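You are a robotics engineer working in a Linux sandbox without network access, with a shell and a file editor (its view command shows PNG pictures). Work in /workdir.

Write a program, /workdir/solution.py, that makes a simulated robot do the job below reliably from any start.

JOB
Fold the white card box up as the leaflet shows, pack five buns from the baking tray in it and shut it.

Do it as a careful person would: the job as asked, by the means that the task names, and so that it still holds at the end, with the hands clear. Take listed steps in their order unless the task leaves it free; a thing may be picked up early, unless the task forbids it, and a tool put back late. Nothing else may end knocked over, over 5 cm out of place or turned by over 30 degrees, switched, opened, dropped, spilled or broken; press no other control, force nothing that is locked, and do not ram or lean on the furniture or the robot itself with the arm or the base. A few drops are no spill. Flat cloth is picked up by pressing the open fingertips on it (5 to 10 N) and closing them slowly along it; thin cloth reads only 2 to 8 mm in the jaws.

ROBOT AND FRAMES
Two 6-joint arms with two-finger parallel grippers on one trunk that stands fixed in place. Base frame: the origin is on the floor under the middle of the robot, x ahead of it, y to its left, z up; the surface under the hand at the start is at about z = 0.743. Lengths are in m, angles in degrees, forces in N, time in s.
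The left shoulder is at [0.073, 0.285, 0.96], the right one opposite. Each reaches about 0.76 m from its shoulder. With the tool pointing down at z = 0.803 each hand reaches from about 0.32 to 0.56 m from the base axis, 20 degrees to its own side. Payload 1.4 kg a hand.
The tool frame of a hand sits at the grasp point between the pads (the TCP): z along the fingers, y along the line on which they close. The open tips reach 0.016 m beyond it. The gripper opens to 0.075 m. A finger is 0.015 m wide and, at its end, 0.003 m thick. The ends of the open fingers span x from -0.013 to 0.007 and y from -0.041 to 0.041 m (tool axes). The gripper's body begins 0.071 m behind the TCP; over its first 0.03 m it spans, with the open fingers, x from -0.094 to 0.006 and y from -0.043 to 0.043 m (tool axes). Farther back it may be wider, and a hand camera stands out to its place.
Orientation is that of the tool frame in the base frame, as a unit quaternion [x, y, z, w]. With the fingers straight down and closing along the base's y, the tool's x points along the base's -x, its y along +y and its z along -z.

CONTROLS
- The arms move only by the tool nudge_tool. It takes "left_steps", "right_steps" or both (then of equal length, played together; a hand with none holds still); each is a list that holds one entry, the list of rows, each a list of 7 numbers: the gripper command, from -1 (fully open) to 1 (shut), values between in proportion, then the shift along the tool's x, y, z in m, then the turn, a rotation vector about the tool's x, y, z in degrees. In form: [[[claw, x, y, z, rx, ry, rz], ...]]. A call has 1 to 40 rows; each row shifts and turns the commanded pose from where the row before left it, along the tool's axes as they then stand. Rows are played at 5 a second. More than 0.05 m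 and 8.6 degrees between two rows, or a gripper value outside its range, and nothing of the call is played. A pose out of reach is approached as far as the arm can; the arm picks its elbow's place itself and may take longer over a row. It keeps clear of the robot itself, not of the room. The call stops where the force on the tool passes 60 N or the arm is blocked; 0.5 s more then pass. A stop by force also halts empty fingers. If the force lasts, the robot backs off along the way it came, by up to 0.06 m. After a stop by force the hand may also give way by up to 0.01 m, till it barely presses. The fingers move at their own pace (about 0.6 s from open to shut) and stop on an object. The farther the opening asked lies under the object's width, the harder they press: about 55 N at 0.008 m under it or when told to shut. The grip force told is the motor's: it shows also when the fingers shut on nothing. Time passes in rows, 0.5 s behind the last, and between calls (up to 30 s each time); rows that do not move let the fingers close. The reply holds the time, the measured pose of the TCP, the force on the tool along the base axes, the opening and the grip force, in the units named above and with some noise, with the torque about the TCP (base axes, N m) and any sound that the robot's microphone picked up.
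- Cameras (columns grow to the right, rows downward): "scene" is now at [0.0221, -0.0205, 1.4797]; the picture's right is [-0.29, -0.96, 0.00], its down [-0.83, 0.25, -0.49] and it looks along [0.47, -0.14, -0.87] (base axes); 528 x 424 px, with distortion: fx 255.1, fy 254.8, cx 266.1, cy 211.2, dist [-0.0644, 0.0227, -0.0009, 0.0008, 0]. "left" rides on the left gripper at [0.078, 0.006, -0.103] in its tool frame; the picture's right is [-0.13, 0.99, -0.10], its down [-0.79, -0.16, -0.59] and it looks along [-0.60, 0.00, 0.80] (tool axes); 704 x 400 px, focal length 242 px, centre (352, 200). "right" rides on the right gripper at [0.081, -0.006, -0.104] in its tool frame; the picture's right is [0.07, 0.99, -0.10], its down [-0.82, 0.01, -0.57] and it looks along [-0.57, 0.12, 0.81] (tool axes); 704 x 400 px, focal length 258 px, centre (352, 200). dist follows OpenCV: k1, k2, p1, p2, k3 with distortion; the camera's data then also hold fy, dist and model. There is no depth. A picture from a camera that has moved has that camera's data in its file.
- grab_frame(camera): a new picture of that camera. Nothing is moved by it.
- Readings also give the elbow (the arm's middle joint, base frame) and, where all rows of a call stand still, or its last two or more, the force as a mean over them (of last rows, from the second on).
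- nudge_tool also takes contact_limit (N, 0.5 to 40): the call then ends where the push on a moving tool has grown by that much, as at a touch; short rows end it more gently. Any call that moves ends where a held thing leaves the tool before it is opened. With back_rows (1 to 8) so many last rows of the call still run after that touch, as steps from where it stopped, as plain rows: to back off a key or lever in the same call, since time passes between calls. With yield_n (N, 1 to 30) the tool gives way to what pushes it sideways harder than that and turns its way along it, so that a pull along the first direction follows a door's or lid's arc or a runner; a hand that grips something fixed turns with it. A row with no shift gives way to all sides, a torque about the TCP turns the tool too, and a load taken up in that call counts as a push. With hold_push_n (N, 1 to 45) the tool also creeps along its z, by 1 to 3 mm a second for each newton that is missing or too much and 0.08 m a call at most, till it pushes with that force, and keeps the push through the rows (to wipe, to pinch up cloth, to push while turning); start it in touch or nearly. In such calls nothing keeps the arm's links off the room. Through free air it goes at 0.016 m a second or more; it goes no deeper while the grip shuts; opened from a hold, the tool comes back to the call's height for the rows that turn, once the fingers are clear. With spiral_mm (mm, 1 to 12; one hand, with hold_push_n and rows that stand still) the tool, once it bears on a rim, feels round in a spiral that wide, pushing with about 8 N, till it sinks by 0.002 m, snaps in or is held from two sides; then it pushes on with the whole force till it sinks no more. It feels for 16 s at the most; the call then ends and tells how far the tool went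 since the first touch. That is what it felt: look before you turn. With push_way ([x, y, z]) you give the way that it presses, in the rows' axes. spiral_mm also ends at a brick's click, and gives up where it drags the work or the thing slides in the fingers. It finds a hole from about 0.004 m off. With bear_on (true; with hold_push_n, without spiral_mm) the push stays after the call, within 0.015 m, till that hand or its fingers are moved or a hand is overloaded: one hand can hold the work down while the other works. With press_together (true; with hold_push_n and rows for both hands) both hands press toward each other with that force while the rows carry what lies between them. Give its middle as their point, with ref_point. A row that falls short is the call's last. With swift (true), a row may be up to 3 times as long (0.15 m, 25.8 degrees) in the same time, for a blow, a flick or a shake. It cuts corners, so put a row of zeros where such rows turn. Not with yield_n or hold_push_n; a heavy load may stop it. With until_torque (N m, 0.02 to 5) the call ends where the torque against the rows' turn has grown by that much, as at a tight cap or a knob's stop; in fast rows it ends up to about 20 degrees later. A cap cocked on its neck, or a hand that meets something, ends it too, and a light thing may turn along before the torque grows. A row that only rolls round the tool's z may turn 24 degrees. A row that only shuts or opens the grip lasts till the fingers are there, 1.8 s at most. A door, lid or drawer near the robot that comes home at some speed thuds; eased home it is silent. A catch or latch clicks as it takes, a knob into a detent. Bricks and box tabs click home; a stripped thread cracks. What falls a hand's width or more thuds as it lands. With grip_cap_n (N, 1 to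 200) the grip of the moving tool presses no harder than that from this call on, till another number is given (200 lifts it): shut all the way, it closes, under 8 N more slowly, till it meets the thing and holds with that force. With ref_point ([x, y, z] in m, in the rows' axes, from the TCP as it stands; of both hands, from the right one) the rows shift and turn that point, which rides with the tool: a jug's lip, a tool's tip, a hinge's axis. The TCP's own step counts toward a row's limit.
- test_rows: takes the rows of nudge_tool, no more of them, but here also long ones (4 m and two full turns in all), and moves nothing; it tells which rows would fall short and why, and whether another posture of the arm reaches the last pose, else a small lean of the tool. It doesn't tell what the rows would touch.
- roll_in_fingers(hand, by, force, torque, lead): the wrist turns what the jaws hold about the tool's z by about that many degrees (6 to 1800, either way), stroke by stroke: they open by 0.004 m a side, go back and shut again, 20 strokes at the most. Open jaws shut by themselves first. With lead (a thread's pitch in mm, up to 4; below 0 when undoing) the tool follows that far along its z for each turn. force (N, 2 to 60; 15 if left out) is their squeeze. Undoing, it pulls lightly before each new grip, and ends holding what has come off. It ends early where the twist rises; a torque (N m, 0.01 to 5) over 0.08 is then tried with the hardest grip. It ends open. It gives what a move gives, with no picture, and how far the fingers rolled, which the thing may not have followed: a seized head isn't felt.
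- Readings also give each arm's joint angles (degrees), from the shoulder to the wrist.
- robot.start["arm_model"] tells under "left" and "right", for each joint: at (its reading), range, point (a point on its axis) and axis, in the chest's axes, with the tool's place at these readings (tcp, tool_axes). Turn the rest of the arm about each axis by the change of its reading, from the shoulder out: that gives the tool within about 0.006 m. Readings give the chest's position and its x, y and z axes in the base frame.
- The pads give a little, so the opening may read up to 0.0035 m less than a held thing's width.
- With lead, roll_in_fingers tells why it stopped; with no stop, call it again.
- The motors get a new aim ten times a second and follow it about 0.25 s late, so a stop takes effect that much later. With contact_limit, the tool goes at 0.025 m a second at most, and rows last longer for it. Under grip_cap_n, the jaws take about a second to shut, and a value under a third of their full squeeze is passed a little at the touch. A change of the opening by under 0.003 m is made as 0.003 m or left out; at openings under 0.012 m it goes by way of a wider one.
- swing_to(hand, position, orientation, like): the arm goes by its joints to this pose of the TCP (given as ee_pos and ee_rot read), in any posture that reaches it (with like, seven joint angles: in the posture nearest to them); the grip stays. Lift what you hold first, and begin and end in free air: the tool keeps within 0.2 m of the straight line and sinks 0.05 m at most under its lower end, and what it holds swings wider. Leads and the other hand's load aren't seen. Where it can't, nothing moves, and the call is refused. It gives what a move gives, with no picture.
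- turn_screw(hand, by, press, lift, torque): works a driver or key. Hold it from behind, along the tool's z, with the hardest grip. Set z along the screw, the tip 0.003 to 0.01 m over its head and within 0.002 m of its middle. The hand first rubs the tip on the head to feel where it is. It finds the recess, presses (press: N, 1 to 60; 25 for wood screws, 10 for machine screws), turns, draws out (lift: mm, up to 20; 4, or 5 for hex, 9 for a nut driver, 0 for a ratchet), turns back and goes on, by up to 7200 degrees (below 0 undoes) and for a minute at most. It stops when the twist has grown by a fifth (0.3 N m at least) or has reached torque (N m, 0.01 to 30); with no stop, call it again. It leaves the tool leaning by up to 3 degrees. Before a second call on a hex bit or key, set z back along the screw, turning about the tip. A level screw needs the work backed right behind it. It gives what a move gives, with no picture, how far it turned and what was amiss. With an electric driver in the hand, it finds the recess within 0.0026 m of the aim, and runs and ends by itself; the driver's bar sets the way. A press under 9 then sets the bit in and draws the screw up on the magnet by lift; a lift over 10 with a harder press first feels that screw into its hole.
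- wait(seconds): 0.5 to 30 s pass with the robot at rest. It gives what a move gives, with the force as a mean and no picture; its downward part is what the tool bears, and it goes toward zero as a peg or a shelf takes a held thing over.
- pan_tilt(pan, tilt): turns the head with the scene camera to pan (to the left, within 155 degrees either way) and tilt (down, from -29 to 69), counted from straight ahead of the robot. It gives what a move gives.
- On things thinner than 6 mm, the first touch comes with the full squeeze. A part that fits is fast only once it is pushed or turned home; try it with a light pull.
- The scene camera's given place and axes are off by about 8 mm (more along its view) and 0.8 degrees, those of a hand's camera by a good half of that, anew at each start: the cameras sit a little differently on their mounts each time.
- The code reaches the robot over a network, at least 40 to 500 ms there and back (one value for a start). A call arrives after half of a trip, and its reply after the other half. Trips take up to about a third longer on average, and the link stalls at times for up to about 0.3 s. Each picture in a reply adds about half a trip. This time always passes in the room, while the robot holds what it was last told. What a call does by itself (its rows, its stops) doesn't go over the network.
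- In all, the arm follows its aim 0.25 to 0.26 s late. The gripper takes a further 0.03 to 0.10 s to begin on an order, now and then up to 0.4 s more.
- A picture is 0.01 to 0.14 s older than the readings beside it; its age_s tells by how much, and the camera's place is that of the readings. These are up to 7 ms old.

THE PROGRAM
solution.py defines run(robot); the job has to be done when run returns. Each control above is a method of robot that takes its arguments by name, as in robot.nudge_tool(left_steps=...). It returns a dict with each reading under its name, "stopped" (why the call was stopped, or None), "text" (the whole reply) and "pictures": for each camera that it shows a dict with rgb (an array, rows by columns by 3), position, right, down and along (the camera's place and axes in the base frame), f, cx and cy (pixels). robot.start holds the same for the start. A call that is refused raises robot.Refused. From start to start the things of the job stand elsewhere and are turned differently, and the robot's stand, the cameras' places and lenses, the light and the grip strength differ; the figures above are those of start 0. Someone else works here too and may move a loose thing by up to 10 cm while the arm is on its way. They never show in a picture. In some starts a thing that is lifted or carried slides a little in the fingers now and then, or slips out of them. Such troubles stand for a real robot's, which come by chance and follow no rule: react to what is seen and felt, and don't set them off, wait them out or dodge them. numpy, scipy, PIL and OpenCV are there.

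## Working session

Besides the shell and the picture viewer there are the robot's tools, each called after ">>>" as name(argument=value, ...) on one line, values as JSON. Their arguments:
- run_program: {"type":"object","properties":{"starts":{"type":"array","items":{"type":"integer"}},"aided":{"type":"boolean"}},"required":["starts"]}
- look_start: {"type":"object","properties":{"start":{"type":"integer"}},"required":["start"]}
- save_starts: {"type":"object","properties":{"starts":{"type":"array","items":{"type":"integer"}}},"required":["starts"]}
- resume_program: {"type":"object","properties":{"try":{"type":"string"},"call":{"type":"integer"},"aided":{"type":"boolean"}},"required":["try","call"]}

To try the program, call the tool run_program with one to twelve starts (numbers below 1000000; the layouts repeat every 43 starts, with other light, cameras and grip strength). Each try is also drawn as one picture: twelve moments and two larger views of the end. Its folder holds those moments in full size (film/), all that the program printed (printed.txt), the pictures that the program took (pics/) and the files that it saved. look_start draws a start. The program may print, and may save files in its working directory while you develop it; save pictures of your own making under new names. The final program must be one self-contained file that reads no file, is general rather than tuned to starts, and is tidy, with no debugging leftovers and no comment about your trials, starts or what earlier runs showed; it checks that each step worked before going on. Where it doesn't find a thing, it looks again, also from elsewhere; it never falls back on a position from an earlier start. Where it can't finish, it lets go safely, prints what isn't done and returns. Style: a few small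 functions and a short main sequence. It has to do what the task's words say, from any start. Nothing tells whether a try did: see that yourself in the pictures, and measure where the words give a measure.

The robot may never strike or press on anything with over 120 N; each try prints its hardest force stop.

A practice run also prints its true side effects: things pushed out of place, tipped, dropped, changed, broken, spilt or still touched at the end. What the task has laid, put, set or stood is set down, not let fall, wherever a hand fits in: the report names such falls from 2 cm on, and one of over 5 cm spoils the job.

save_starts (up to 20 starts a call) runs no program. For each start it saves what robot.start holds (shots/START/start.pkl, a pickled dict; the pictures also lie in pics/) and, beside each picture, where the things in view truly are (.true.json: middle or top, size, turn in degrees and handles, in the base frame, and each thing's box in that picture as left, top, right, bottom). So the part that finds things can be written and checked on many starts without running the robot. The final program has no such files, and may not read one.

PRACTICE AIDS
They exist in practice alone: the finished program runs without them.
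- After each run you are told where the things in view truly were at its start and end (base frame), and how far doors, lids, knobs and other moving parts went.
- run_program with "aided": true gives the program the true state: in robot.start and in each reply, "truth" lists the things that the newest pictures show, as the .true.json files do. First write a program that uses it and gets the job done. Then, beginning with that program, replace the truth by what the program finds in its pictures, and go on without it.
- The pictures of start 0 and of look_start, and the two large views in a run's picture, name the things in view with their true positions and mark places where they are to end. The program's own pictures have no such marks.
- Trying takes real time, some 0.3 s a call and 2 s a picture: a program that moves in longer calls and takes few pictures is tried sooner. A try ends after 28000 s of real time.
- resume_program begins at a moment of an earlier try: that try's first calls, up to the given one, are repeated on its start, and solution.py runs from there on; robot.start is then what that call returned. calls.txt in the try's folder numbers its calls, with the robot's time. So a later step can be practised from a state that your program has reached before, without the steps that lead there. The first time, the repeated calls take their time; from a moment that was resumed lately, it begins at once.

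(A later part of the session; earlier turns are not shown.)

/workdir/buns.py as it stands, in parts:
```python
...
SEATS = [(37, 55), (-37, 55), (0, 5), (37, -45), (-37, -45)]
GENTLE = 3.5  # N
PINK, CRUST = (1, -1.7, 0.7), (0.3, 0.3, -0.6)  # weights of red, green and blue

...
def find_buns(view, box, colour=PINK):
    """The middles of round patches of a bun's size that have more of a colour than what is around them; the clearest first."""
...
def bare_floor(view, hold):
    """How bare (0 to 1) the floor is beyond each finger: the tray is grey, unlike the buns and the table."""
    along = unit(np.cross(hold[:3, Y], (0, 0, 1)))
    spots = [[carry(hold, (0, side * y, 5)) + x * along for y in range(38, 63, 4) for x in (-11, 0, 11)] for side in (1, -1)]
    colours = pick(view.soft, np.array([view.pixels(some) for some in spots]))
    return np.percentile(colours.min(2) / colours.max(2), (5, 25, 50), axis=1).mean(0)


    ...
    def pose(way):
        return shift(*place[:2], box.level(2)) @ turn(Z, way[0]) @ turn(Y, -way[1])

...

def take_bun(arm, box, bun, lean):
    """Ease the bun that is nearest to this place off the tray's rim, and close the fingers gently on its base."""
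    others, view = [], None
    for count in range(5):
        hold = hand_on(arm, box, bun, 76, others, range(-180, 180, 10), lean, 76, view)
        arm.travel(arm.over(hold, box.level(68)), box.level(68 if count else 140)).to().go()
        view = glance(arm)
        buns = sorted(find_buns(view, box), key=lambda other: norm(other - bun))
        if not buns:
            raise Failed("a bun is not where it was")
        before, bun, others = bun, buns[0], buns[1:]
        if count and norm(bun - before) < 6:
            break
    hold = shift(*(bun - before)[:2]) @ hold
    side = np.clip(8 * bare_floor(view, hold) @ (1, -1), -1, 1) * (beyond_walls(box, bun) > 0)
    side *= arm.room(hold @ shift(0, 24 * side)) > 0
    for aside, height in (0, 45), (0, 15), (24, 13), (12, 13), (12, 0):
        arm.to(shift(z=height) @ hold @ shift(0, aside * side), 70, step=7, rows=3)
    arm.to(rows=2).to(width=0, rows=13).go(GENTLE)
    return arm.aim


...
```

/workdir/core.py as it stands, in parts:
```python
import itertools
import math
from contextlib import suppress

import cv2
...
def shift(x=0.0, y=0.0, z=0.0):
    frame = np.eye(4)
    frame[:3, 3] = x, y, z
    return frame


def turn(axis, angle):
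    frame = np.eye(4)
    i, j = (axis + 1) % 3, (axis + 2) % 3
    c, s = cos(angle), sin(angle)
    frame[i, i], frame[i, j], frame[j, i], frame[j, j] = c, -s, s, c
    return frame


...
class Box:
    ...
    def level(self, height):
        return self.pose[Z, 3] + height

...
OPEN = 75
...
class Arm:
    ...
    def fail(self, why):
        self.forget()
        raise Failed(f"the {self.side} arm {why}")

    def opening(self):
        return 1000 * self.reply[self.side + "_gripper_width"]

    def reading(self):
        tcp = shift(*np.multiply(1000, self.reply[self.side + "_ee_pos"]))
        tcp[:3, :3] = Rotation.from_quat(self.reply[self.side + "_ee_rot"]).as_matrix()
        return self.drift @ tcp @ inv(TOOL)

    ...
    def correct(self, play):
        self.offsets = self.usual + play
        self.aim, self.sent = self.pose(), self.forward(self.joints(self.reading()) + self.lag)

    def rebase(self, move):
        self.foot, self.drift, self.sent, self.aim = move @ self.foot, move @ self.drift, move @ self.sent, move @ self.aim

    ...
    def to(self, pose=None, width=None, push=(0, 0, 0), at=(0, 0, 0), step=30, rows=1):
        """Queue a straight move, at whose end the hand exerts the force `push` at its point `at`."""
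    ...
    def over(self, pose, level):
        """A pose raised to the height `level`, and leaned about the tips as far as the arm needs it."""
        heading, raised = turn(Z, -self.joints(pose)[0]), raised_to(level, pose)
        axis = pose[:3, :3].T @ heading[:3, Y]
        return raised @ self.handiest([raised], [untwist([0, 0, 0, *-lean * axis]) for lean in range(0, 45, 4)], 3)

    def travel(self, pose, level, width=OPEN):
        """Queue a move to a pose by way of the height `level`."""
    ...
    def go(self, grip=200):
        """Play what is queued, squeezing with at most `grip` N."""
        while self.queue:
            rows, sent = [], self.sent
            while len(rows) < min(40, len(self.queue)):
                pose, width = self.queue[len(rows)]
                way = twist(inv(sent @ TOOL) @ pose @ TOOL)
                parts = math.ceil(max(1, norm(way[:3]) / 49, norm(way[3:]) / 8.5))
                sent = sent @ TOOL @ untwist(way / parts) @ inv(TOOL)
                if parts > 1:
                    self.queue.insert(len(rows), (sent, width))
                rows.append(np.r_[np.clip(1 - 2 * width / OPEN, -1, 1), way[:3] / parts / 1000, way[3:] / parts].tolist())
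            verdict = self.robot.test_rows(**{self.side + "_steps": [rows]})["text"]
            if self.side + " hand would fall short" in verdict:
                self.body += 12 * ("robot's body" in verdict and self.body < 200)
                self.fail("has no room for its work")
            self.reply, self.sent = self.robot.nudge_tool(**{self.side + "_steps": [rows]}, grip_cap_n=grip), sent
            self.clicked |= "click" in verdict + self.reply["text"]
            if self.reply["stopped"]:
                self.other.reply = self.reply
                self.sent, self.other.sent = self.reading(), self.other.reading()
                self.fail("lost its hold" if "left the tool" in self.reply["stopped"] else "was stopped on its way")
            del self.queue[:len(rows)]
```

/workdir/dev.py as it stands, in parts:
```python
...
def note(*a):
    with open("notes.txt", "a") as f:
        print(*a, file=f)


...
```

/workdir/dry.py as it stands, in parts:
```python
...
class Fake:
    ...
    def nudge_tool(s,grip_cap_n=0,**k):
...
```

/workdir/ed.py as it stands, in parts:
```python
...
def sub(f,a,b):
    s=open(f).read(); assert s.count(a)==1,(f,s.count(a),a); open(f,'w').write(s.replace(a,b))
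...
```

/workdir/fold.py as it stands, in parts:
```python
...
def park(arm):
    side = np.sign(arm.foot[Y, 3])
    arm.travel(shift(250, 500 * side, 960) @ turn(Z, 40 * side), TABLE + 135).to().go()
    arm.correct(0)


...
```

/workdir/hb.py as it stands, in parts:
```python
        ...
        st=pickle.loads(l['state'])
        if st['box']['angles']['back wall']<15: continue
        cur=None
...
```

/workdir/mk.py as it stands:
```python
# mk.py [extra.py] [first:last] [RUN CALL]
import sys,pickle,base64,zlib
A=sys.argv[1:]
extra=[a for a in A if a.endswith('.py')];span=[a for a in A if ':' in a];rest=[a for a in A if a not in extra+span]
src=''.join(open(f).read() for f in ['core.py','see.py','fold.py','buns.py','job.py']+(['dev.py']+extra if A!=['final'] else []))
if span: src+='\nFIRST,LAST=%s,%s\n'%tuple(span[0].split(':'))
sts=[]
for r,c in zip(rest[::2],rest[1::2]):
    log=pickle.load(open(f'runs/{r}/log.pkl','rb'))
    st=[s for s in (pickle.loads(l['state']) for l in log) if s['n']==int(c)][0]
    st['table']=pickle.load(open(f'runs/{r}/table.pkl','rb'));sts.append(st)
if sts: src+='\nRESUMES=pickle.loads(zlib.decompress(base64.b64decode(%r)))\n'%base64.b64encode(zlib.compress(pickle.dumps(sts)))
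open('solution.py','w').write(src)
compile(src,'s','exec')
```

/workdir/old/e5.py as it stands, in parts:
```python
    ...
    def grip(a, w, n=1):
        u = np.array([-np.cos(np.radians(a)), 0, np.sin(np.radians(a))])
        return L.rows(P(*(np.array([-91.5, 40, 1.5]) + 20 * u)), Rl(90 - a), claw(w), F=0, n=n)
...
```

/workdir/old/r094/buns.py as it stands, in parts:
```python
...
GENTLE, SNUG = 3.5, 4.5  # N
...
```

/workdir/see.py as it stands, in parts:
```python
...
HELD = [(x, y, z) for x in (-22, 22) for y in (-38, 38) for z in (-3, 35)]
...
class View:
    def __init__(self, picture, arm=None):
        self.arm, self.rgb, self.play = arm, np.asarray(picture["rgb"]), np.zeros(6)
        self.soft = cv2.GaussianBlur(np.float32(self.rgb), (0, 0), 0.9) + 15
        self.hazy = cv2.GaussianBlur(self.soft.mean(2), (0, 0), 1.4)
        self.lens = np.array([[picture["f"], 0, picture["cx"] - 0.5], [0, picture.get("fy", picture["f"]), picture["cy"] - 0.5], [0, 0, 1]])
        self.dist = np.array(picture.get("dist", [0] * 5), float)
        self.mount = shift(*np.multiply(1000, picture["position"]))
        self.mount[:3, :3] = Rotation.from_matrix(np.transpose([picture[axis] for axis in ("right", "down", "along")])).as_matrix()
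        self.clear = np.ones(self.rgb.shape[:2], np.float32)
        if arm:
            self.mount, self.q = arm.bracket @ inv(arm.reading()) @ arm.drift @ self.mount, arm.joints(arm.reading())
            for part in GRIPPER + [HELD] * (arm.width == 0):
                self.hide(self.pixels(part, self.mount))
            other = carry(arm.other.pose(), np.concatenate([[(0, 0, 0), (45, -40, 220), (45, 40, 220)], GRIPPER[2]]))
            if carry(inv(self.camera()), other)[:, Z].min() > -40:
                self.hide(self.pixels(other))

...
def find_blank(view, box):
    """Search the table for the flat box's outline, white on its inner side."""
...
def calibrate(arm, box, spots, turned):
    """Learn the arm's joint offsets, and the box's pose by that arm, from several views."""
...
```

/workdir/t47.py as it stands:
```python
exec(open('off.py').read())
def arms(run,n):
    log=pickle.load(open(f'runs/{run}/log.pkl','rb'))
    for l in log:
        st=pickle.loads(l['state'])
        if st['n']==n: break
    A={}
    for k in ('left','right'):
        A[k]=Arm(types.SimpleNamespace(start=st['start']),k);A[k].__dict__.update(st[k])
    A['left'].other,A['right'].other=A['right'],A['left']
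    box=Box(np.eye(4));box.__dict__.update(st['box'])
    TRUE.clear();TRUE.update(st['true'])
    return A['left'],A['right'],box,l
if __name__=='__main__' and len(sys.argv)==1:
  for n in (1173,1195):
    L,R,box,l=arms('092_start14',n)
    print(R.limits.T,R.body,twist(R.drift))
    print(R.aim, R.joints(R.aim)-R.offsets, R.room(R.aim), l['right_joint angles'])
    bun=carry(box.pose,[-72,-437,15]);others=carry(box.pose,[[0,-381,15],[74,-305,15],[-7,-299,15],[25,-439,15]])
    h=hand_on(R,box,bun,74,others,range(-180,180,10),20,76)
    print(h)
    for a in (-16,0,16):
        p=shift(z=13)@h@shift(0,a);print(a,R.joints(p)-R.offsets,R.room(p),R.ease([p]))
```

```bash
cd /workdir && sed -i "s/if st\['box'\]\['angles'\]\['back wall'\]<15: continue/if st['box']['angles']['back wall']<15 and st['box']['angles']['left side']>5: continue/" hb.py && python3 hb.py 101_start49 | cut -c1-200 | sed 's/101_49 //' ; echo; python3 hb.py 101_start71 | head -7 | cut -c1-200;  python3 hb.py 101_start46 | sed -n '11p;14p' | cut -c1-200; python3 hb.py 101_start57 | sed -n '17p;20p' | cut -c1-200
```

```text
26 r s51 lean21: w45.1g2.9(-20,19)t0 w45.1g3.2(-20,19)t1 w45.1g3.4(-20,19)t1 w45.1g3.2(-19,19)t1 w45.0g3.1(-1,7)t2 w45.1g3.3(-22,17)t2 w45.1g2.9(-21,18)t0 
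48 r s51 lean21: w43.5g4.9(-11,16)t0 w43.5g5.0(-12,16)t1 w43.5g5.0(-12,15)t1 w43.5g4.9(-12,16)t0 w43.5g5.4(2,9)t1 w43.5g5.3(-13,16)t1 w43.5g5.4(-12,16)t0 
70 r s51 lean20: w48.0g2.8(-1,12)t0 w48.0g2.5(-2,13)t0 w48.0g2.9(-2,12)t0 w48.0g2.1(-3,12)t0 w48.0g2.6(8,5)t1 w48.0g2.4(-2,12)t1 w48.0g1.8(-1,12)t0 
92 r s51 lean21: w47.5g2.7(-20,20)t0 w47.5g3.1(-22,19)t1 w47.5g3.1(-21,20)t0 w47.5g3.2(-22,19)t0 w47.5g2.4(4,8)t1 w47.5g2.6(-21,19)t0 w47.5g2.6(-21,20)t0 
114 r s51 lean21: w46.0g2.7(-26,22)t0 w46.0g2.7(-26,21)t1 w46.0g2.7(-26,21)t1 w46.0g2.5(-26,22)t1 w46.0g2.7(2,9)t1 w46.0g2.5(-26,22)t1 w42.9g5.5(-25,21)t0 
136 r s51 lean20: w47.5g2.3(-7,15)t0 w43.2g4.5(-10,11)t3 w43.2g5.1(-11,11)t3 w43.2g5.2(-11,12)t3 w43.2g5.1(6,2)t2 w43.2g4.9(-11,11)t3 w43.2g4.9(-10,12)t0 
158 r s51 lean20: w46.4g3.2(-9,15)t0 w46.2g2.2(-9,15)t1 w46.3g2.7(-10,15)t1 w46.3g2.4(-10,16)t1 w31.4g0.0(-79,-43)t4 LEFT 
176 r s51 lean20: w47.9g2.5(-4,13)t0 w47.9g2.6(-5,14)t1 w47.9g2.2(-5,13)t1 w47.9g2.2(-5,14)t1 w47.9g2.5(7,7)t1 w47.9g2.5(-5,13)t1 w47.9g2.4(-5,14)t0 
198 r s51 lean20: w45.0g2.8(-19,19)t0 w45.0g3.2(-20,18)t1 w45.0g2.9(-20,18)t1 w45.0g3.1(-20,18)t1 w45.0g2.4(5,7)t1 w45.0g3.5(-20,18)t1 w45.0g3.1(-19,19)t0 
220 r s51 lean20: w48.0g2.4(-23,21)t0 w47.9g2.0(-24,20)t1 w47.9g1.6(-24,20)t1 w47.9g2.5(-24,20)t1 w47.9g2.9(4,8)t1 w15.6g0.0(-84,-30)t0 LEFT 
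240 r s51 lean28: w46.3g2.9(-7,16)t0 w46.1g2.3(-8,16)t1 w46.2g2.8(-7,15)t1 w46.2g2.4(-8,16)t1 w46.2g2.5(9,5)t9 w46.2g2.5(-7,15)t1 w46.2g2.3(-7,15)t1 
265 r s51 lean20: w44.3g4.8(6,10)t0 w44.3g4.7(6,10)t0 w44.3g3.8(6,9)t0 w44.3g4.7(6,10)t0 w44.2g3.7(14,3)t2 w44.2g3.6(5,9)t2 w44.2g3.9(7,10)t0 
287 r s51 lean20: w47.6g3.0(-7,15)t0 w47.6g1.9(-7,14)t0 w47.6g2.6(-7,14)t1 w47.6g1.9(-8,14)t0 w47.6g2.4(5,7)t1 w47.6g2.4(-7,15)t1 w47.6g2.5(-7,15)t1 
309 r s51 lean20: w46.4g2.4(-12,17)t0 w46.4g1.8(-13,16)t0 w46.4g2.1(-13,16)t0 w46.4g2.8(-13,17)t0 w46.4g2.3(7,7)t1 w46.4g2.9(-13,17)t0 w46.4g2.5(-13,17)t0 
334 r s51 lean20: w47.4g2.6(-13,17)t0 w47.4g1.8(-14,16)t0 w35.3g0.1(-29,-13)t0 LEFT 
348 r s51 lean20: w47.6g3.0(-7,15)t0 w47.6g2.4(-8,14)t1 w47.6g2.7(-8,15)t1 w47.6g2.8(-8,15)t1 w18.7g0.1(-19,-53)t0 LEFT 
366 r s51 lean20: w47.5g2.6(-10,15)t0 w47.5g2.8(-10,15)t1 w47.5g2.9(-11,16)t0 w47.5g2.9(-10,16)t0 w47.5g2.1(7,6)t1 w47.5g2.5(-11,16)t1 w47.5g2.3(-10,16)t0 
388 r s51 lean20: w47.3g3.0(-7,15)t0 w47.3g2.3(-7,14)t1 w47.3g2.5(-8,14)t0 w47.3g2.6(-7,14)t1 w47.3g2.1(8,6)t1 w47.3g2.2(-8,15)t1 w44.2g5.5(-7,15)t0 
410 r s51 lean20: w44.9g3.3(-16,18)t0 w44.9g3.5(-17,17)t1 w44.9g3.1(-17,17)t1 w44.9g2.8(-18,18)t1 w44.9g3.2(5,8)t1 w44.9g3.2(-18,17)t2 w44.9g3.1(-17,17)t0 
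432 r s51 lean21: w47.4g2.7(-15,18)t0 w47.3g2.0(-15,17)t0 w47.3g2.4(-15,17)t0 w47.3g2.4(-16,18)t0 w47.4g2.4(7,6)t1 w47.4g2.5(-16,17)t0 w44.1g5.1(-15,17)t0


101_71 28 r s53 lean20: w48.1g3.1(12,8)t0 w48.1g3.0(11,8)t1 w48.1g2.4(11,8)t1 w48.1g2.5(11,8)t0 w48.1g2.8(-6,10)t1 w48.1g3.4(11,8)t0 w48.0g3.0(12,9)t0 
101_71 50 r s53 lean45: w47.4g4.1(10,2)t0 w47.4g4.2(9,2)t1 w46.2g12.7(8,2)t1 w45.0g7.4(9,2)t1 w45.0g7.3(-6,6)t25 w45.0g7.1(9,2)t0 w45.0g7.1(10,2)t0 
101_71 72 r s53 lean20: w46.6g5.6(14,8)t0 w46.6g5.4(14,7)t1 w46.6g5.1(14,7)t0 w46.6g5.2(15,8)t0 w46.6g5.6(1,8)t1 w46.6g5.3(15,8)t0 w46.6g5.3(13,7)t0 
101_71 94 r s53 lean45: w49.3g3.0(20,-6)t1 w49.3g2.5(19,-6)t2 w49.3g2.1(20,-6)t1 w49.3g2.5(20,-6)t1 w49.3g2.2(1,2)t24 w49.3g2.5(19,-5)t1 w49.3g2.4(20,-5)t1 
101_71 116 r s53 lean20: w50.5g2.0(5,11)t0 w50.5g1.6(5,10)t0 w53.1g14.6(5,10)t1 w33.6g0.1(-20,-49)t0 LEFT 
101_71 132 r s53 lean20: w47.7g3.3(18,6)t0 w47.7g3.0(17,6)t1 w47.7g2.8(18,6)t1 w47.7g3.6(17,6)t1 w47.7g3.2(-1,8)t1 w47.7g2.8(17,6)t0 w47.7g2.2(17,7)t0 
101_46 224 r s52 lean20: w43.9g4.2(18,6)t1 w43.9g3.8(18,6)t1 w43.9g4.0(17,6)t1 w43.9g3.7(17,6)t1 w42.2g3.9(6,2)t5 w42.2g4.7(18,-0)t5 w42.2g3.8(19,1)t0 
101_46 290 r s52 lean20: w42.5g2.9(12,9)t0 w42.5g4.2(11,9)t1 w45.9g18.8(11,8)t1 w42.5g3.6(11,8)t1 w42.5g4.2(0,9)t1 w42.5g2.8(11,7)t2 w42.5g4.0(12,7)t0 
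101_57 360 r s49 lean20: w52.8g2.3(17,11)t0 w45.0g2.6(17,7)t0 w17.9g0.1(3,-23)t0 LEFT 
101_57 418 r s49 lean20: w43.6g3.5(7,14)t0 w43.6g3.2(7,14)t0 w44.9g9.7(7,14)t0 w43.6g3.9(7,14)t0 w43.6g3.6(7,8)t1 w43.6g4.1(7,13)t0 w43.6g3.6(7,14)t0
```

```bash
cd /workdir && grep -B14 '@@ 4 ' runs/101_start71/notes.txt | cut -c1-260; echo; grep -B16 '@@ 8 ' runs/101_start43/notes.txt | cut -c1-260
```

```text
104 164s r [-138 -347   67] err [-2 -1 -1  0  0 -1] w 49.3/0 F[-7  0  1] g2 |
106 167s r [-138 -347    5] err [-1 -1  3  0  0  0] w 49.3/0 |
@@ 3 z3 g3.0 49.3 49.3 49.3 49.3 49.3 49.3
108 169s r [-158 -350   25] err [ 0 -1  1  0  0  0] w 59.4/59 F[ 9 -1 -2] g0 |
110 174s r [-197 -163   69] err [0 0 1 0 0 0] w 75.0/75 |
    buns [-198 -165] [-234 -231] [-131 -337] [-156 -263] true [-138 -267   15] [ -76 -285   15] [-229 -236   15] [-119 -347   15] [-193 -168   15]
113 177s r [-197 -167   71] err [ 1 -2  3  0 -1  0] w 75.0/75 |
    buns [-197 -163] [-146 -263] [-227 -226] [ -76 -281] [-126 -334] true [-138 -267   15] [ -76 -285   15] [-229 -236   15] [-119 -347   15] [-193 -168   15]
116 186s r [-187 -172    3] err [ 1  0  1  0 -1  0] w 50.5/0 |
    took [49. 84.] lean 20
118 187s r [-188 -172   14] err [1 0 2 0 0 0] w 50.5/0 |
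120 188s r [-189 -173   40] err [0 0 0 0 0 0] w 53.1/0 |
122 190s r [-188 -172   67] err [ 0  0 -1  0  0  0] w 33.6/0 | stopped in row 4 (right hand): the held thing left the tool; the commanded pose is now the measured one
  ?? fail right lost its hold ['<module>', 'run', 'main', 'go']
@@ 4 z1 g2.0 50.5 50.5 53.1 LOST 33.6 the right arm lost its hold

    buns [ -55 -393] true [ -57 -390   14] [ -31 -450   14] [ 102 -357   14] [   2 -385   14] [  78 -294   14]
213 362s r [ -35 -410    5] err [ 20 -17 -63  -2  -7   0] w 74.5/75 |
    buns [  89 -305] [ -49 -394] [ 162 -288] true [ -54 -392   14] [ -28 -453   14] [ 106 -362   14] [   6 -388   14] [  82 -298   14]
216 364s r [ -29 -413    5] err [ 20 -19 -63  -2  -7   0] w 74.5/75 |
    buns [ 168 -290] [  91 -303] [   7 -480] true [ -54 -392   14] [ -28 -453   14] [ 106 -362   14] [  10 -392   14] [  82 -298   14]
219 367s r [  21 -496   11] err [ 13 -16 -57  -2  -6   0] w 74.5/75 |
    buns [ -33 -433] [   4 -490] [  62 -442] [ 119 -389] true [ -47 -424   14] [  -7 -485   14] [ 109 -377   14] [  52 -437   14] [  78 -317   14]
222 370s r [  17 -507   10] err [ 13 -17 -58  -2  -6   0] w 74.5/75 |
    buns [  66 -446] [ -33 -431] [   6 -490] true [ -47 -424   14] [  -7 -485   14] [ 108 -377   14] [  52 -437   14] [  78 -317   14]
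225 380s r [  96 -545    7] err [ 78 -54   5 -10 -17  -2] w 32.5/0 F[-4  1 18] g6 |
    took [53. 53.] lean 20
227 381s r [  96 -544    8] err [ 77 -53  -4 -10 -18  -2] w 32.5/0 F[ 0  0 12] g5 |
229 383s r [  68 -523    9] err [ 50 -33 -31  -5 -14  -1] w 33.3/0 F[ 2 -1  7] g7 |
231 384s r [  34 -512   13] err [ 16 -21 -55  -3  -6  -1] w 33.3/0 |
233 394s r [-26  50  16] err [ 34   2 -50   3 -10  -1] w 0.0/0 | 314 170 745 -34 stopped in row 36 (right hand): the held thing left the tool; the commanded pose is now the measured one
  ?? fail right lost its hold ['<module>', 'run', 'main', 'go']
@@ 8 z5 g6.3 32.5 32.5 33.3 33.3 LOST 0.0 the right arm lost its hold
```

```bash
cd /workdir && grep -B30 '@@ 8 ' runs/101_start43/notes.txt | head -16 | cut -c1-360; python3 - <<'E'
import pickle
log=pickle.load(open('/workdir/runs/101_start43/log.pkl','rb'))
for i in range(203,212):
    l=log[i];print(i+1,l['call'],l['t'],l['right_ee_pos'],l.get('right_joint angles'),l['text'][-200:].replace('\n','|') if l['call']=='nudge_tool' else '')
E
```

```text
    buns [ 111 -343] true [ -92 -374   14] [ -58 -441   14] [  99 -345   14] [ -30 -378   14] [  46 -287   14]
191 324s r [ 115 -351   47] err [  4  -8 -21  -1  -3   0] w 74.9/75 |
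    buns [ 111 -343] true [ -92 -374   14] [ -58 -441   14] [  99 -345   14] [ -30 -378   14] [  46 -287   14]
194 333s r [ 125 -365    3] err [ 22 -13   1  -3  -6   0] w 40.6/0 F[0 0 7] g3 |
    took [66. 70.] lean 20
196 334s r [ 123 -364    5] err [ 20 -12  -7  -2  -6   0] w 40.6/0 |
198 336s r [ 107 -361   17] err [  5  -9 -23  -2  -2   0] w 40.6/0 |
200 338s r [ 106 -360   44] err [  3  -9 -24  -1  -2   0] w 40.6/0 |
202 345s r [-58  41  28] err [  2  -7 -38  -1  -2   0] w 40.6/0 |
204 351s r [ 106 -360   42] err [  3  -9 -26  -1  -2   0] w 40.6/0 |
206 354s r [ 124 -362    3] err [ 22 -10   1  -2  -6   0] w 40.6/0 F[-4  0  9] g4 |
@@ 7 z1 g3.2 40.6 40.6 40.6 40.6 40.6 40.6
208 355s r [ 125 -362    6] err [ 30 -17 -25  -2  -6   0] w 54.6/55 | right hand out of reach, approached as far as the arm can: row 1 (row 1: the arm can't take that pose from this posture; short by 0.0 m and 3.0 degrees)
210 360s r [ -46 -401    5] err [ 22 -16 -63  -1  -8   0] w 74.5/75 |
    buns [ -55 -393] true [ -57 -390   14] [ -31 -450   14] [ 102 -357   14] [   2 -385   14] [  78 -294   14]
213 362s r [ -35 -410    5] err [ 20 -17 -63  -2  -7   0] w 74.5/75 |
204 nudge_tool 350.7 [0.5189, -0.325, 0.8057] [-0.8, 40.6, 0.0, 90.2, 31.6, 106.5, 42.9] ]|right joints allow a turn about the tool's z of: [70.0, -170.0]|chest position: [-0.0001, -0.0001, 0.9598]|chest axes: [[1.0, 0.0, 0.0], [0.0, 1.0, 0.0], [0.0, 0.0, 1.0]]|head pan, tilt: [8.0, 58.1]
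205 test_rows 350.7 [0.5189, -0.325, 0.8057] [-0.8, 40.6, 0.0, 90.2, 31.6, 106.5, 42.9] 
206 nudge_tool 353.7 [0.5361, -0.3284, 0.7665] [-1.0, 46.1, 0.0, 91.2, 21.8, 107.1, 42.8] nts allow a turn about the tool's z of: [70.0, -170.0]|chest position: [-0.0002, -0.0, 0.9598]|chest axes: [[1.0, 0.0, 0.0001], [0.0, 1.0, -0.0001], [-0.0001, 0.0001, 1.0]]|head pan, tilt: [8.0, 58.1]
207 test_rows 353.7 [0.5361, -0.3284, 0.7665] [-1.0, 46.1, 0.0, 91.2, 21.8, 107.1, 42.8] 
208 nudge_tool 355.4 [0.5372, -0.3281, 0.769] [-0.9, 45.8, 0.0, 91.2, 21.9, 107.3, 42.8] )|right joints allow a turn about the tool's z of: [70.0, -170.0]|chest position: [-0.0001, -0.0001, 0.9598]|chest axes: [[1.0, 0.0, 0.0], [0.0, 1.0, 0.0], [0.0, 0.0, 1.0]]|head pan, tilt: [8.0, 58.1]
209 test_rows 355.4 [0.5372, -0.3281, 0.769] [-0.9, 45.8, 0.0, 91.2, 21.9, 107.3, 42.8] 
210 nudge_tool 360.1 [0.3619, -0.3568, 0.7685] [-9.7, 16.1, 0.0, 146.1, -12.2, 90.6, -4.1] |right joints allow a turn about the tool's z of: [130.0, -120.0]|chest position: [-0.0001, -0.0001, 0.9598]|chest axes: [[1.0, 0.0, 0.0], [0.0, 1.0, 0.0], [0.0, 0.0, 1.0]]|head pan, tilt: [8.0, 58.1]
211 grab_frame 360.1 [0.3619, -0.3568, 0.7685] [-9.7, 16.1, 0.0, 146.1, -12.2, 90.6, -4.1] 
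212 test_rows 360.1 [0.3619, -0.3568, 0.7685] [-9.7, 16.1, 0.0, 146.1, -12.2, 90.6, -4.1] 
```

```bash
cd /workdir && grep -B50 '@@ 8 ' runs/101_start43/notes.txt | head -21 | grep -v buns | cut -c1-360; grep -c 'out of reach' runs/*/notes.txt | grep -v ':0' | tail -20
```

```text
159 273s r [-113 -390   10] err [12 -4  8 -1 -3  0] w 43.0/0 F[-1  0  9] g5 |
@@ 5 z1 g2.0 49.0 44.8 42.7 42.7 42.7 42.7
161 275s r [-112 -390   11] err [ 20 -12 -20  -2  -3   0] w 54.9/55 | right hand out of reach, approached as far as the arm can: row 1 (row 1: the arm can't take that pose from this posture; short by 0.0 m and 3.0 degrees)
163 279s r [ -65 -471   40] err [  3  -6 -28  -1  -3   0] w 74.9/75 |
166 281s r [ -41 -463   41] err [  4  -6 -27  -1  -3   0] w 74.9/75 |
169 291s r [   3 -474    3] err [ 39 -26   1  -6  -9   0] w 42.3/0 F[-2  0 14] g3 |
    took [74. 74.] lean 20
171 292s r [  -3 -470    4] err [ 34 -23  -8  -5  -8   0] w 42.0/0 |
173 294s r [ -30 -458   15] err [  7 -10 -25  -2  -3   0] w 42.0/0 | 449 38 745 -4
175 295s r [ -35 -457   41] err [  2  -9 -27  -2  -2   0] w 42.0/0 |
177 303s r [-57  42  29] err [  3  -7 -37  -1  -2   0] w 42.0/0 |
179 309s r [ -34 -457   40] err [  3  -9 -28  -1  -2   0] w 42.0/0 |
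181 312s r [   5 -472    3] err [ 41 -24   1  -5 -10   0] w 42.0/0 F[-2  0 15] g2 |
@@ 6 z1 g3.2 42.3 42.0 42.0 42.0 42.0 42.0
183 315s r [ -36 -453    4] err [  8 -13 -26  -2  -3   0] w 54.9/55 |
185 319s r [  60 -344   43] err [  3  -6 -25  -1  -2   0] w 74.9/75 |
188 322s r [ 109 -352   46] err [  4  -8 -22  -1  -3   0] w 74.9/75 |
runs/011_start26/notes.txt:1
runs/012_start13/notes.txt:6
runs/012_start15/notes.txt:11
runs/013_start13/notes.txt:1
runs/018_start3/notes.txt:1
runs/026_start7/notes.txt:1
runs/033_start8/notes.txt:1
runs/075_start0/notes.txt:1
runs/092_start37/notes.txt:1
runs/101_start43/notes.txt:2
```

```bash
cd /workdir && grep -B16 '@@ 5 ' runs/101_start43/notes.txt | cut -c1-400; grep -B3 -A3 'out of reach' runs/092_start37/notes.txt runs/075_start0/notes.txt | cut -c1-420
```

```text
135 231s r [-132 -395   68] err [1 1 0 0 0 0] w 74.9/75 |
    buns [ -70 -382] [ -70 -453] [-139 -393] [  49 -345] true [-145 -385   15] [ -76 -445   15] [  51 -331   15] [ -74 -374   15] [  -6 -278   15]
138 236s r [-139 -392   67] err [ 1  1 -1  0  0  0] w 74.9/75 |
    buns [-133 -394] [ -60 -383] [ -66 -452] [   7 -287] [  67 -341] true [-145 -385   15] [ -76 -445   15] [  51 -331   15] [ -74 -374   15] [  -6 -278   15]
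141 240s r [-131 -394   68] err [2 0 0 0 0 0] w 74.9/75 |
    buns [ -70 -382] [ -70 -453] [-139 -393] [  60 -338] true [-145 -385   15] [ -76 -445   15] [  51 -331   15] [ -74 -374   15] [  -6 -278   15]
144 245s r [-140 -392   68] err [-1  1  0  0  0  0] w 74.9/75 |
    buns [-133 -394] [ -62 -382] [ -66 -452] [   9 -287] [  67 -341] true [-145 -385   15] [ -76 -445   15] [  51 -331   15] [ -74 -374   15] [  -6 -278   15]
147 255s r [-121 -385    3] err [ 3  1  1  0 -1  0] w 49.0/0 |
    took [70. 53.] lean 20
149 256s r [-123 -385   13] err [2 1 1 0 0 0] w 44.8/0 |
151 258s r [-124 -385   40] err [1 1 0 0 0 0] w 42.7/0 |
153 260s r [-125 -385   68] err [-1  1  0  0  0  0] w 42.7/0 |
155 266s r [-63  50  67] err [-2  2  1  0  0  0] w 42.7/0 |
157 270s r [-126 -385   67] err [-1  1 -1  0  0  0] w 42.7/0 |
159 273s r [-113 -390   10] err [12 -4  8 -1 -3  0] w 43.0/0 F[-1  0  9] g5 |
@@ 5 z1 g2.0 49.0 44.8 42.7 42.7 42.7 42.7
runs/092_start37/notes.txt-## 1 calibrate_the_left_arm call 32 box 410 292 732 15
runs/092_start37/notes.txt-34 59s l [-113   14   23] err [-1 -1  0  0  0  0] w 74.9/75 |
runs/092_start37/notes.txt-    approach 0.84 pose err [-0.8 -3.6  2.3  0.6] off [-0.   0.1  0.1  0.  -0.1  0. ]
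runs/092_start37/notes.txt:37 63s l [-120   20   -3] err [-9  5 -2  1  2  0] w 74.9/75 F[-3  1 29] g0 | left hand out of reach, approached as far as the arm can: row 10 (row 10: the arm would meet the robot's body; short by 0.003 m and 0.0 degrees)
runs/092_start37/notes.txt-   TEST left hand would fall short: row 1 (row 1: the arm would meet the robot's body; short by 0.005 m and 1.0 degrees; no clear posture reaches the last pose from here; it does with the tool turned by [-12.0, 8.0, 5.0] degrees about the base axes)
runs/092_start37/notes.txt-  ?? fail left has no room for its work ['raise_the_sides', 'crease', 'lever', 'go']
runs/092_start37/notes.txt-40 65s l [-119   19   21] err [ 1 -1  9 -1  1  0] w 74.9/75 |
--
runs/075_start0/notes.txt-348 479s l [-57  92  97] err [-2  0  2  0  0  0] w 74.9/75 |
runs/075_start0/notes.txt-351 482s l [ -4 166  98] err [-2  0  3  0  0  0] w 74.9/75 |
runs/075_start0/notes.txt-    look 0.80 pose err [2.5 1.2 0.9 1.4] off [-0.   0.   0.   0.2 -0.1 -0.1]
runs/075_start0/notes.txt:354 489s r [ -64 -190   -5] err [-6 -7 -6 -2  1 -1] w 0.0/0 | 409 215 745 -7 LB87 right hand out of reach, approached as far as the arm can: row 23 (row 23: the arm would meet the robot's body; short by 0.004 m and 1.0 degrees)
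runs/075_start0/notes.txt-356 491s l [-58  92  98] err [ 0  0 -1  0  0  0] w 74.9/75 |
runs/075_start0/notes.txt-    look 0.81 pose err [2.3 0.1 0.9 1.1] off [-0.  -0.   0.   0.1 -0.1  0. ]
runs/075_start0/notes.txt-359 499s l [ 95 134  30] err [-3  1 -3  0  1  0] w 2.3/0 | 411 214 745 -8 Rs88
```

```bash
cd /workdir && cat ed.py && python3 - <<'E'
from ed import *
sub('core.py','import math\n','import math\nimport re\n')
sub('core.py','''            self.reply, self.sent = self.robot.nudge_tool(**{self.side + "_steps": [rows]}, grip_cap_n=grip), sent
            self.clicked |= "click" in verdict + self.reply["text"]
''','''            self.reply = self.robot.nudge_tool(**{self.side + "_steps": [rows]}, grip_cap_n=grip)
            cut_short = re.search(r"as far as the arm can: row (\\d+)", self.reply["text"])
            played = int(cut_short[1]) if cut_short else len(rows)
            self.sent = self.queue[played - 1][0]
            self.clicked |= "click" in verdict + self.reply["text"]
''')
sub('core.py','            del self.queue[:len(rows)]','            del self.queue[:played]')
sub('core.py','''    def reading(self):''','''    def grip(self):
        return self.reply[self.side + "_grasp_force"]

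    def reading(self):''')
sub('see.py','[HELD] * (arm.width == 0)','[HELD] * (arm.width < OPEN)')
sub('buns.py','colours.min(2) / colours.max(2)','colours.min(2) / (colours.max(2) + 1)')
sub('buns.py','GENTLE = 3.5  # N\n','SNUG, SPRING = 5.2, 0.8  # a grip that leaves no dent (N), and how a bun gives (N a mm)\n')
sub('buns.py','''def take_bun(''','''def close_on_bun(arm):
    """Close step by step till the bun is held snugly."""
    while arm.grip() < SNUG - 1.5:
        if arm.width < 32:
            arm.fail("has no bun in its fingers")
        arm.to(width=arm.width - max(3.2, (SNUG - arm.grip()) / SPRING), rows=3).go()


def take_bun(''')
sub('buns.py','''    arm.to(rows=2).to(width=0, rows=13).go(GENTLE)
    return arm.aim''','''    for width in 70, 66, 62, 58, 54:
        arm.to(width=width)
    arm.to().go()
    close_on_bun(arm)
    return arm.aim''')
E
cat > x10.py <<'E'


def main(L, R, box, table):
    view = table.view()
    find_blank(view, box)
    seen = box.pose
    spots = [shift(0, -170, 90) @ turn(Z, 80) @ turn(Y, -15), shift(-60, -130, 120) @ turn(X, 15) @ turn(Z, 20), shift(30, -160, 120) @ turn(X, 20) @ turn(Z, 140)]
    calibrate(R, box, spots, 3)
    move = shift(*(R.reading() - R.pose())[:3, 3])
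    R.rebase(move)
    box.pose = move @ box.pose
    table.drift = box.pose @ inv(seen) @ table.drift
    park(R)
    buns = find_buns(table.view(), box)
    for k in range(15):
        try:
            hold = take_bun(R, box, buns[k % len(buns)], 20)
            buns[k % len(buns)] = np.r_[hold[:2, 3], box.level(15)]
            say = lambda: f"{R.opening():.1f}/{R.grip():.1f}"
            out = [f"z{(R.pose() - R.aim)[Z, 3]:.0f}", f"c{R.width:.1f}", say()]
            try:
                for h in 10, 36:
                    R.to(shift(z=h) @ hold, step=8).go()
                    out.append(say())
                    if h == 10:
                        close_on_bun(R)
                        out.append(say())
                there = R.over(shift(400, 0, box.level(38)) @ turn(Z, 70) @ turn(Y, -20), 0)
                R.travel(there, box.level(38), R.width).to(rows=8).go()
                R.correct(0)
                out.append(say())
                R.travel(shift(z=36) @ hold, box.level(38), R.width).go()
                out.append(say())
                if R.grip() > 1:
                    R.to(hold, step=8).to(rows=2).go()
            except Failed as e:
                out.append(f"LOST {say()} {e}")
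            note("@@", k, *out)
            R.to(width=max(55, R.opening() + 14), rows=4).to(R.aim @ shift(z=30), step=8).go()
        except Failed as e:
            note("@@", k, e)
E
python3 mk.py x10.py
```

```text
import re
def sub(f,a,b):
    s=open(f).read(); assert s.count(a)==1,(f,s.count(a),a); open(f,'w').write(s.replace(a,b))
def put(f,name,text):
    """replace the def (top level or method) called name"""
    s=open(f).read()
    m=re.search(r'^( *)def '+name+r'\(.*\n(?:\1 +.*\n|\n(?=\n*\1 +\S))*',s,re.M); assert m,name
    open(f,'w').write(s[:m.start()]+text.lstrip('\n')+s[m.end():])
```

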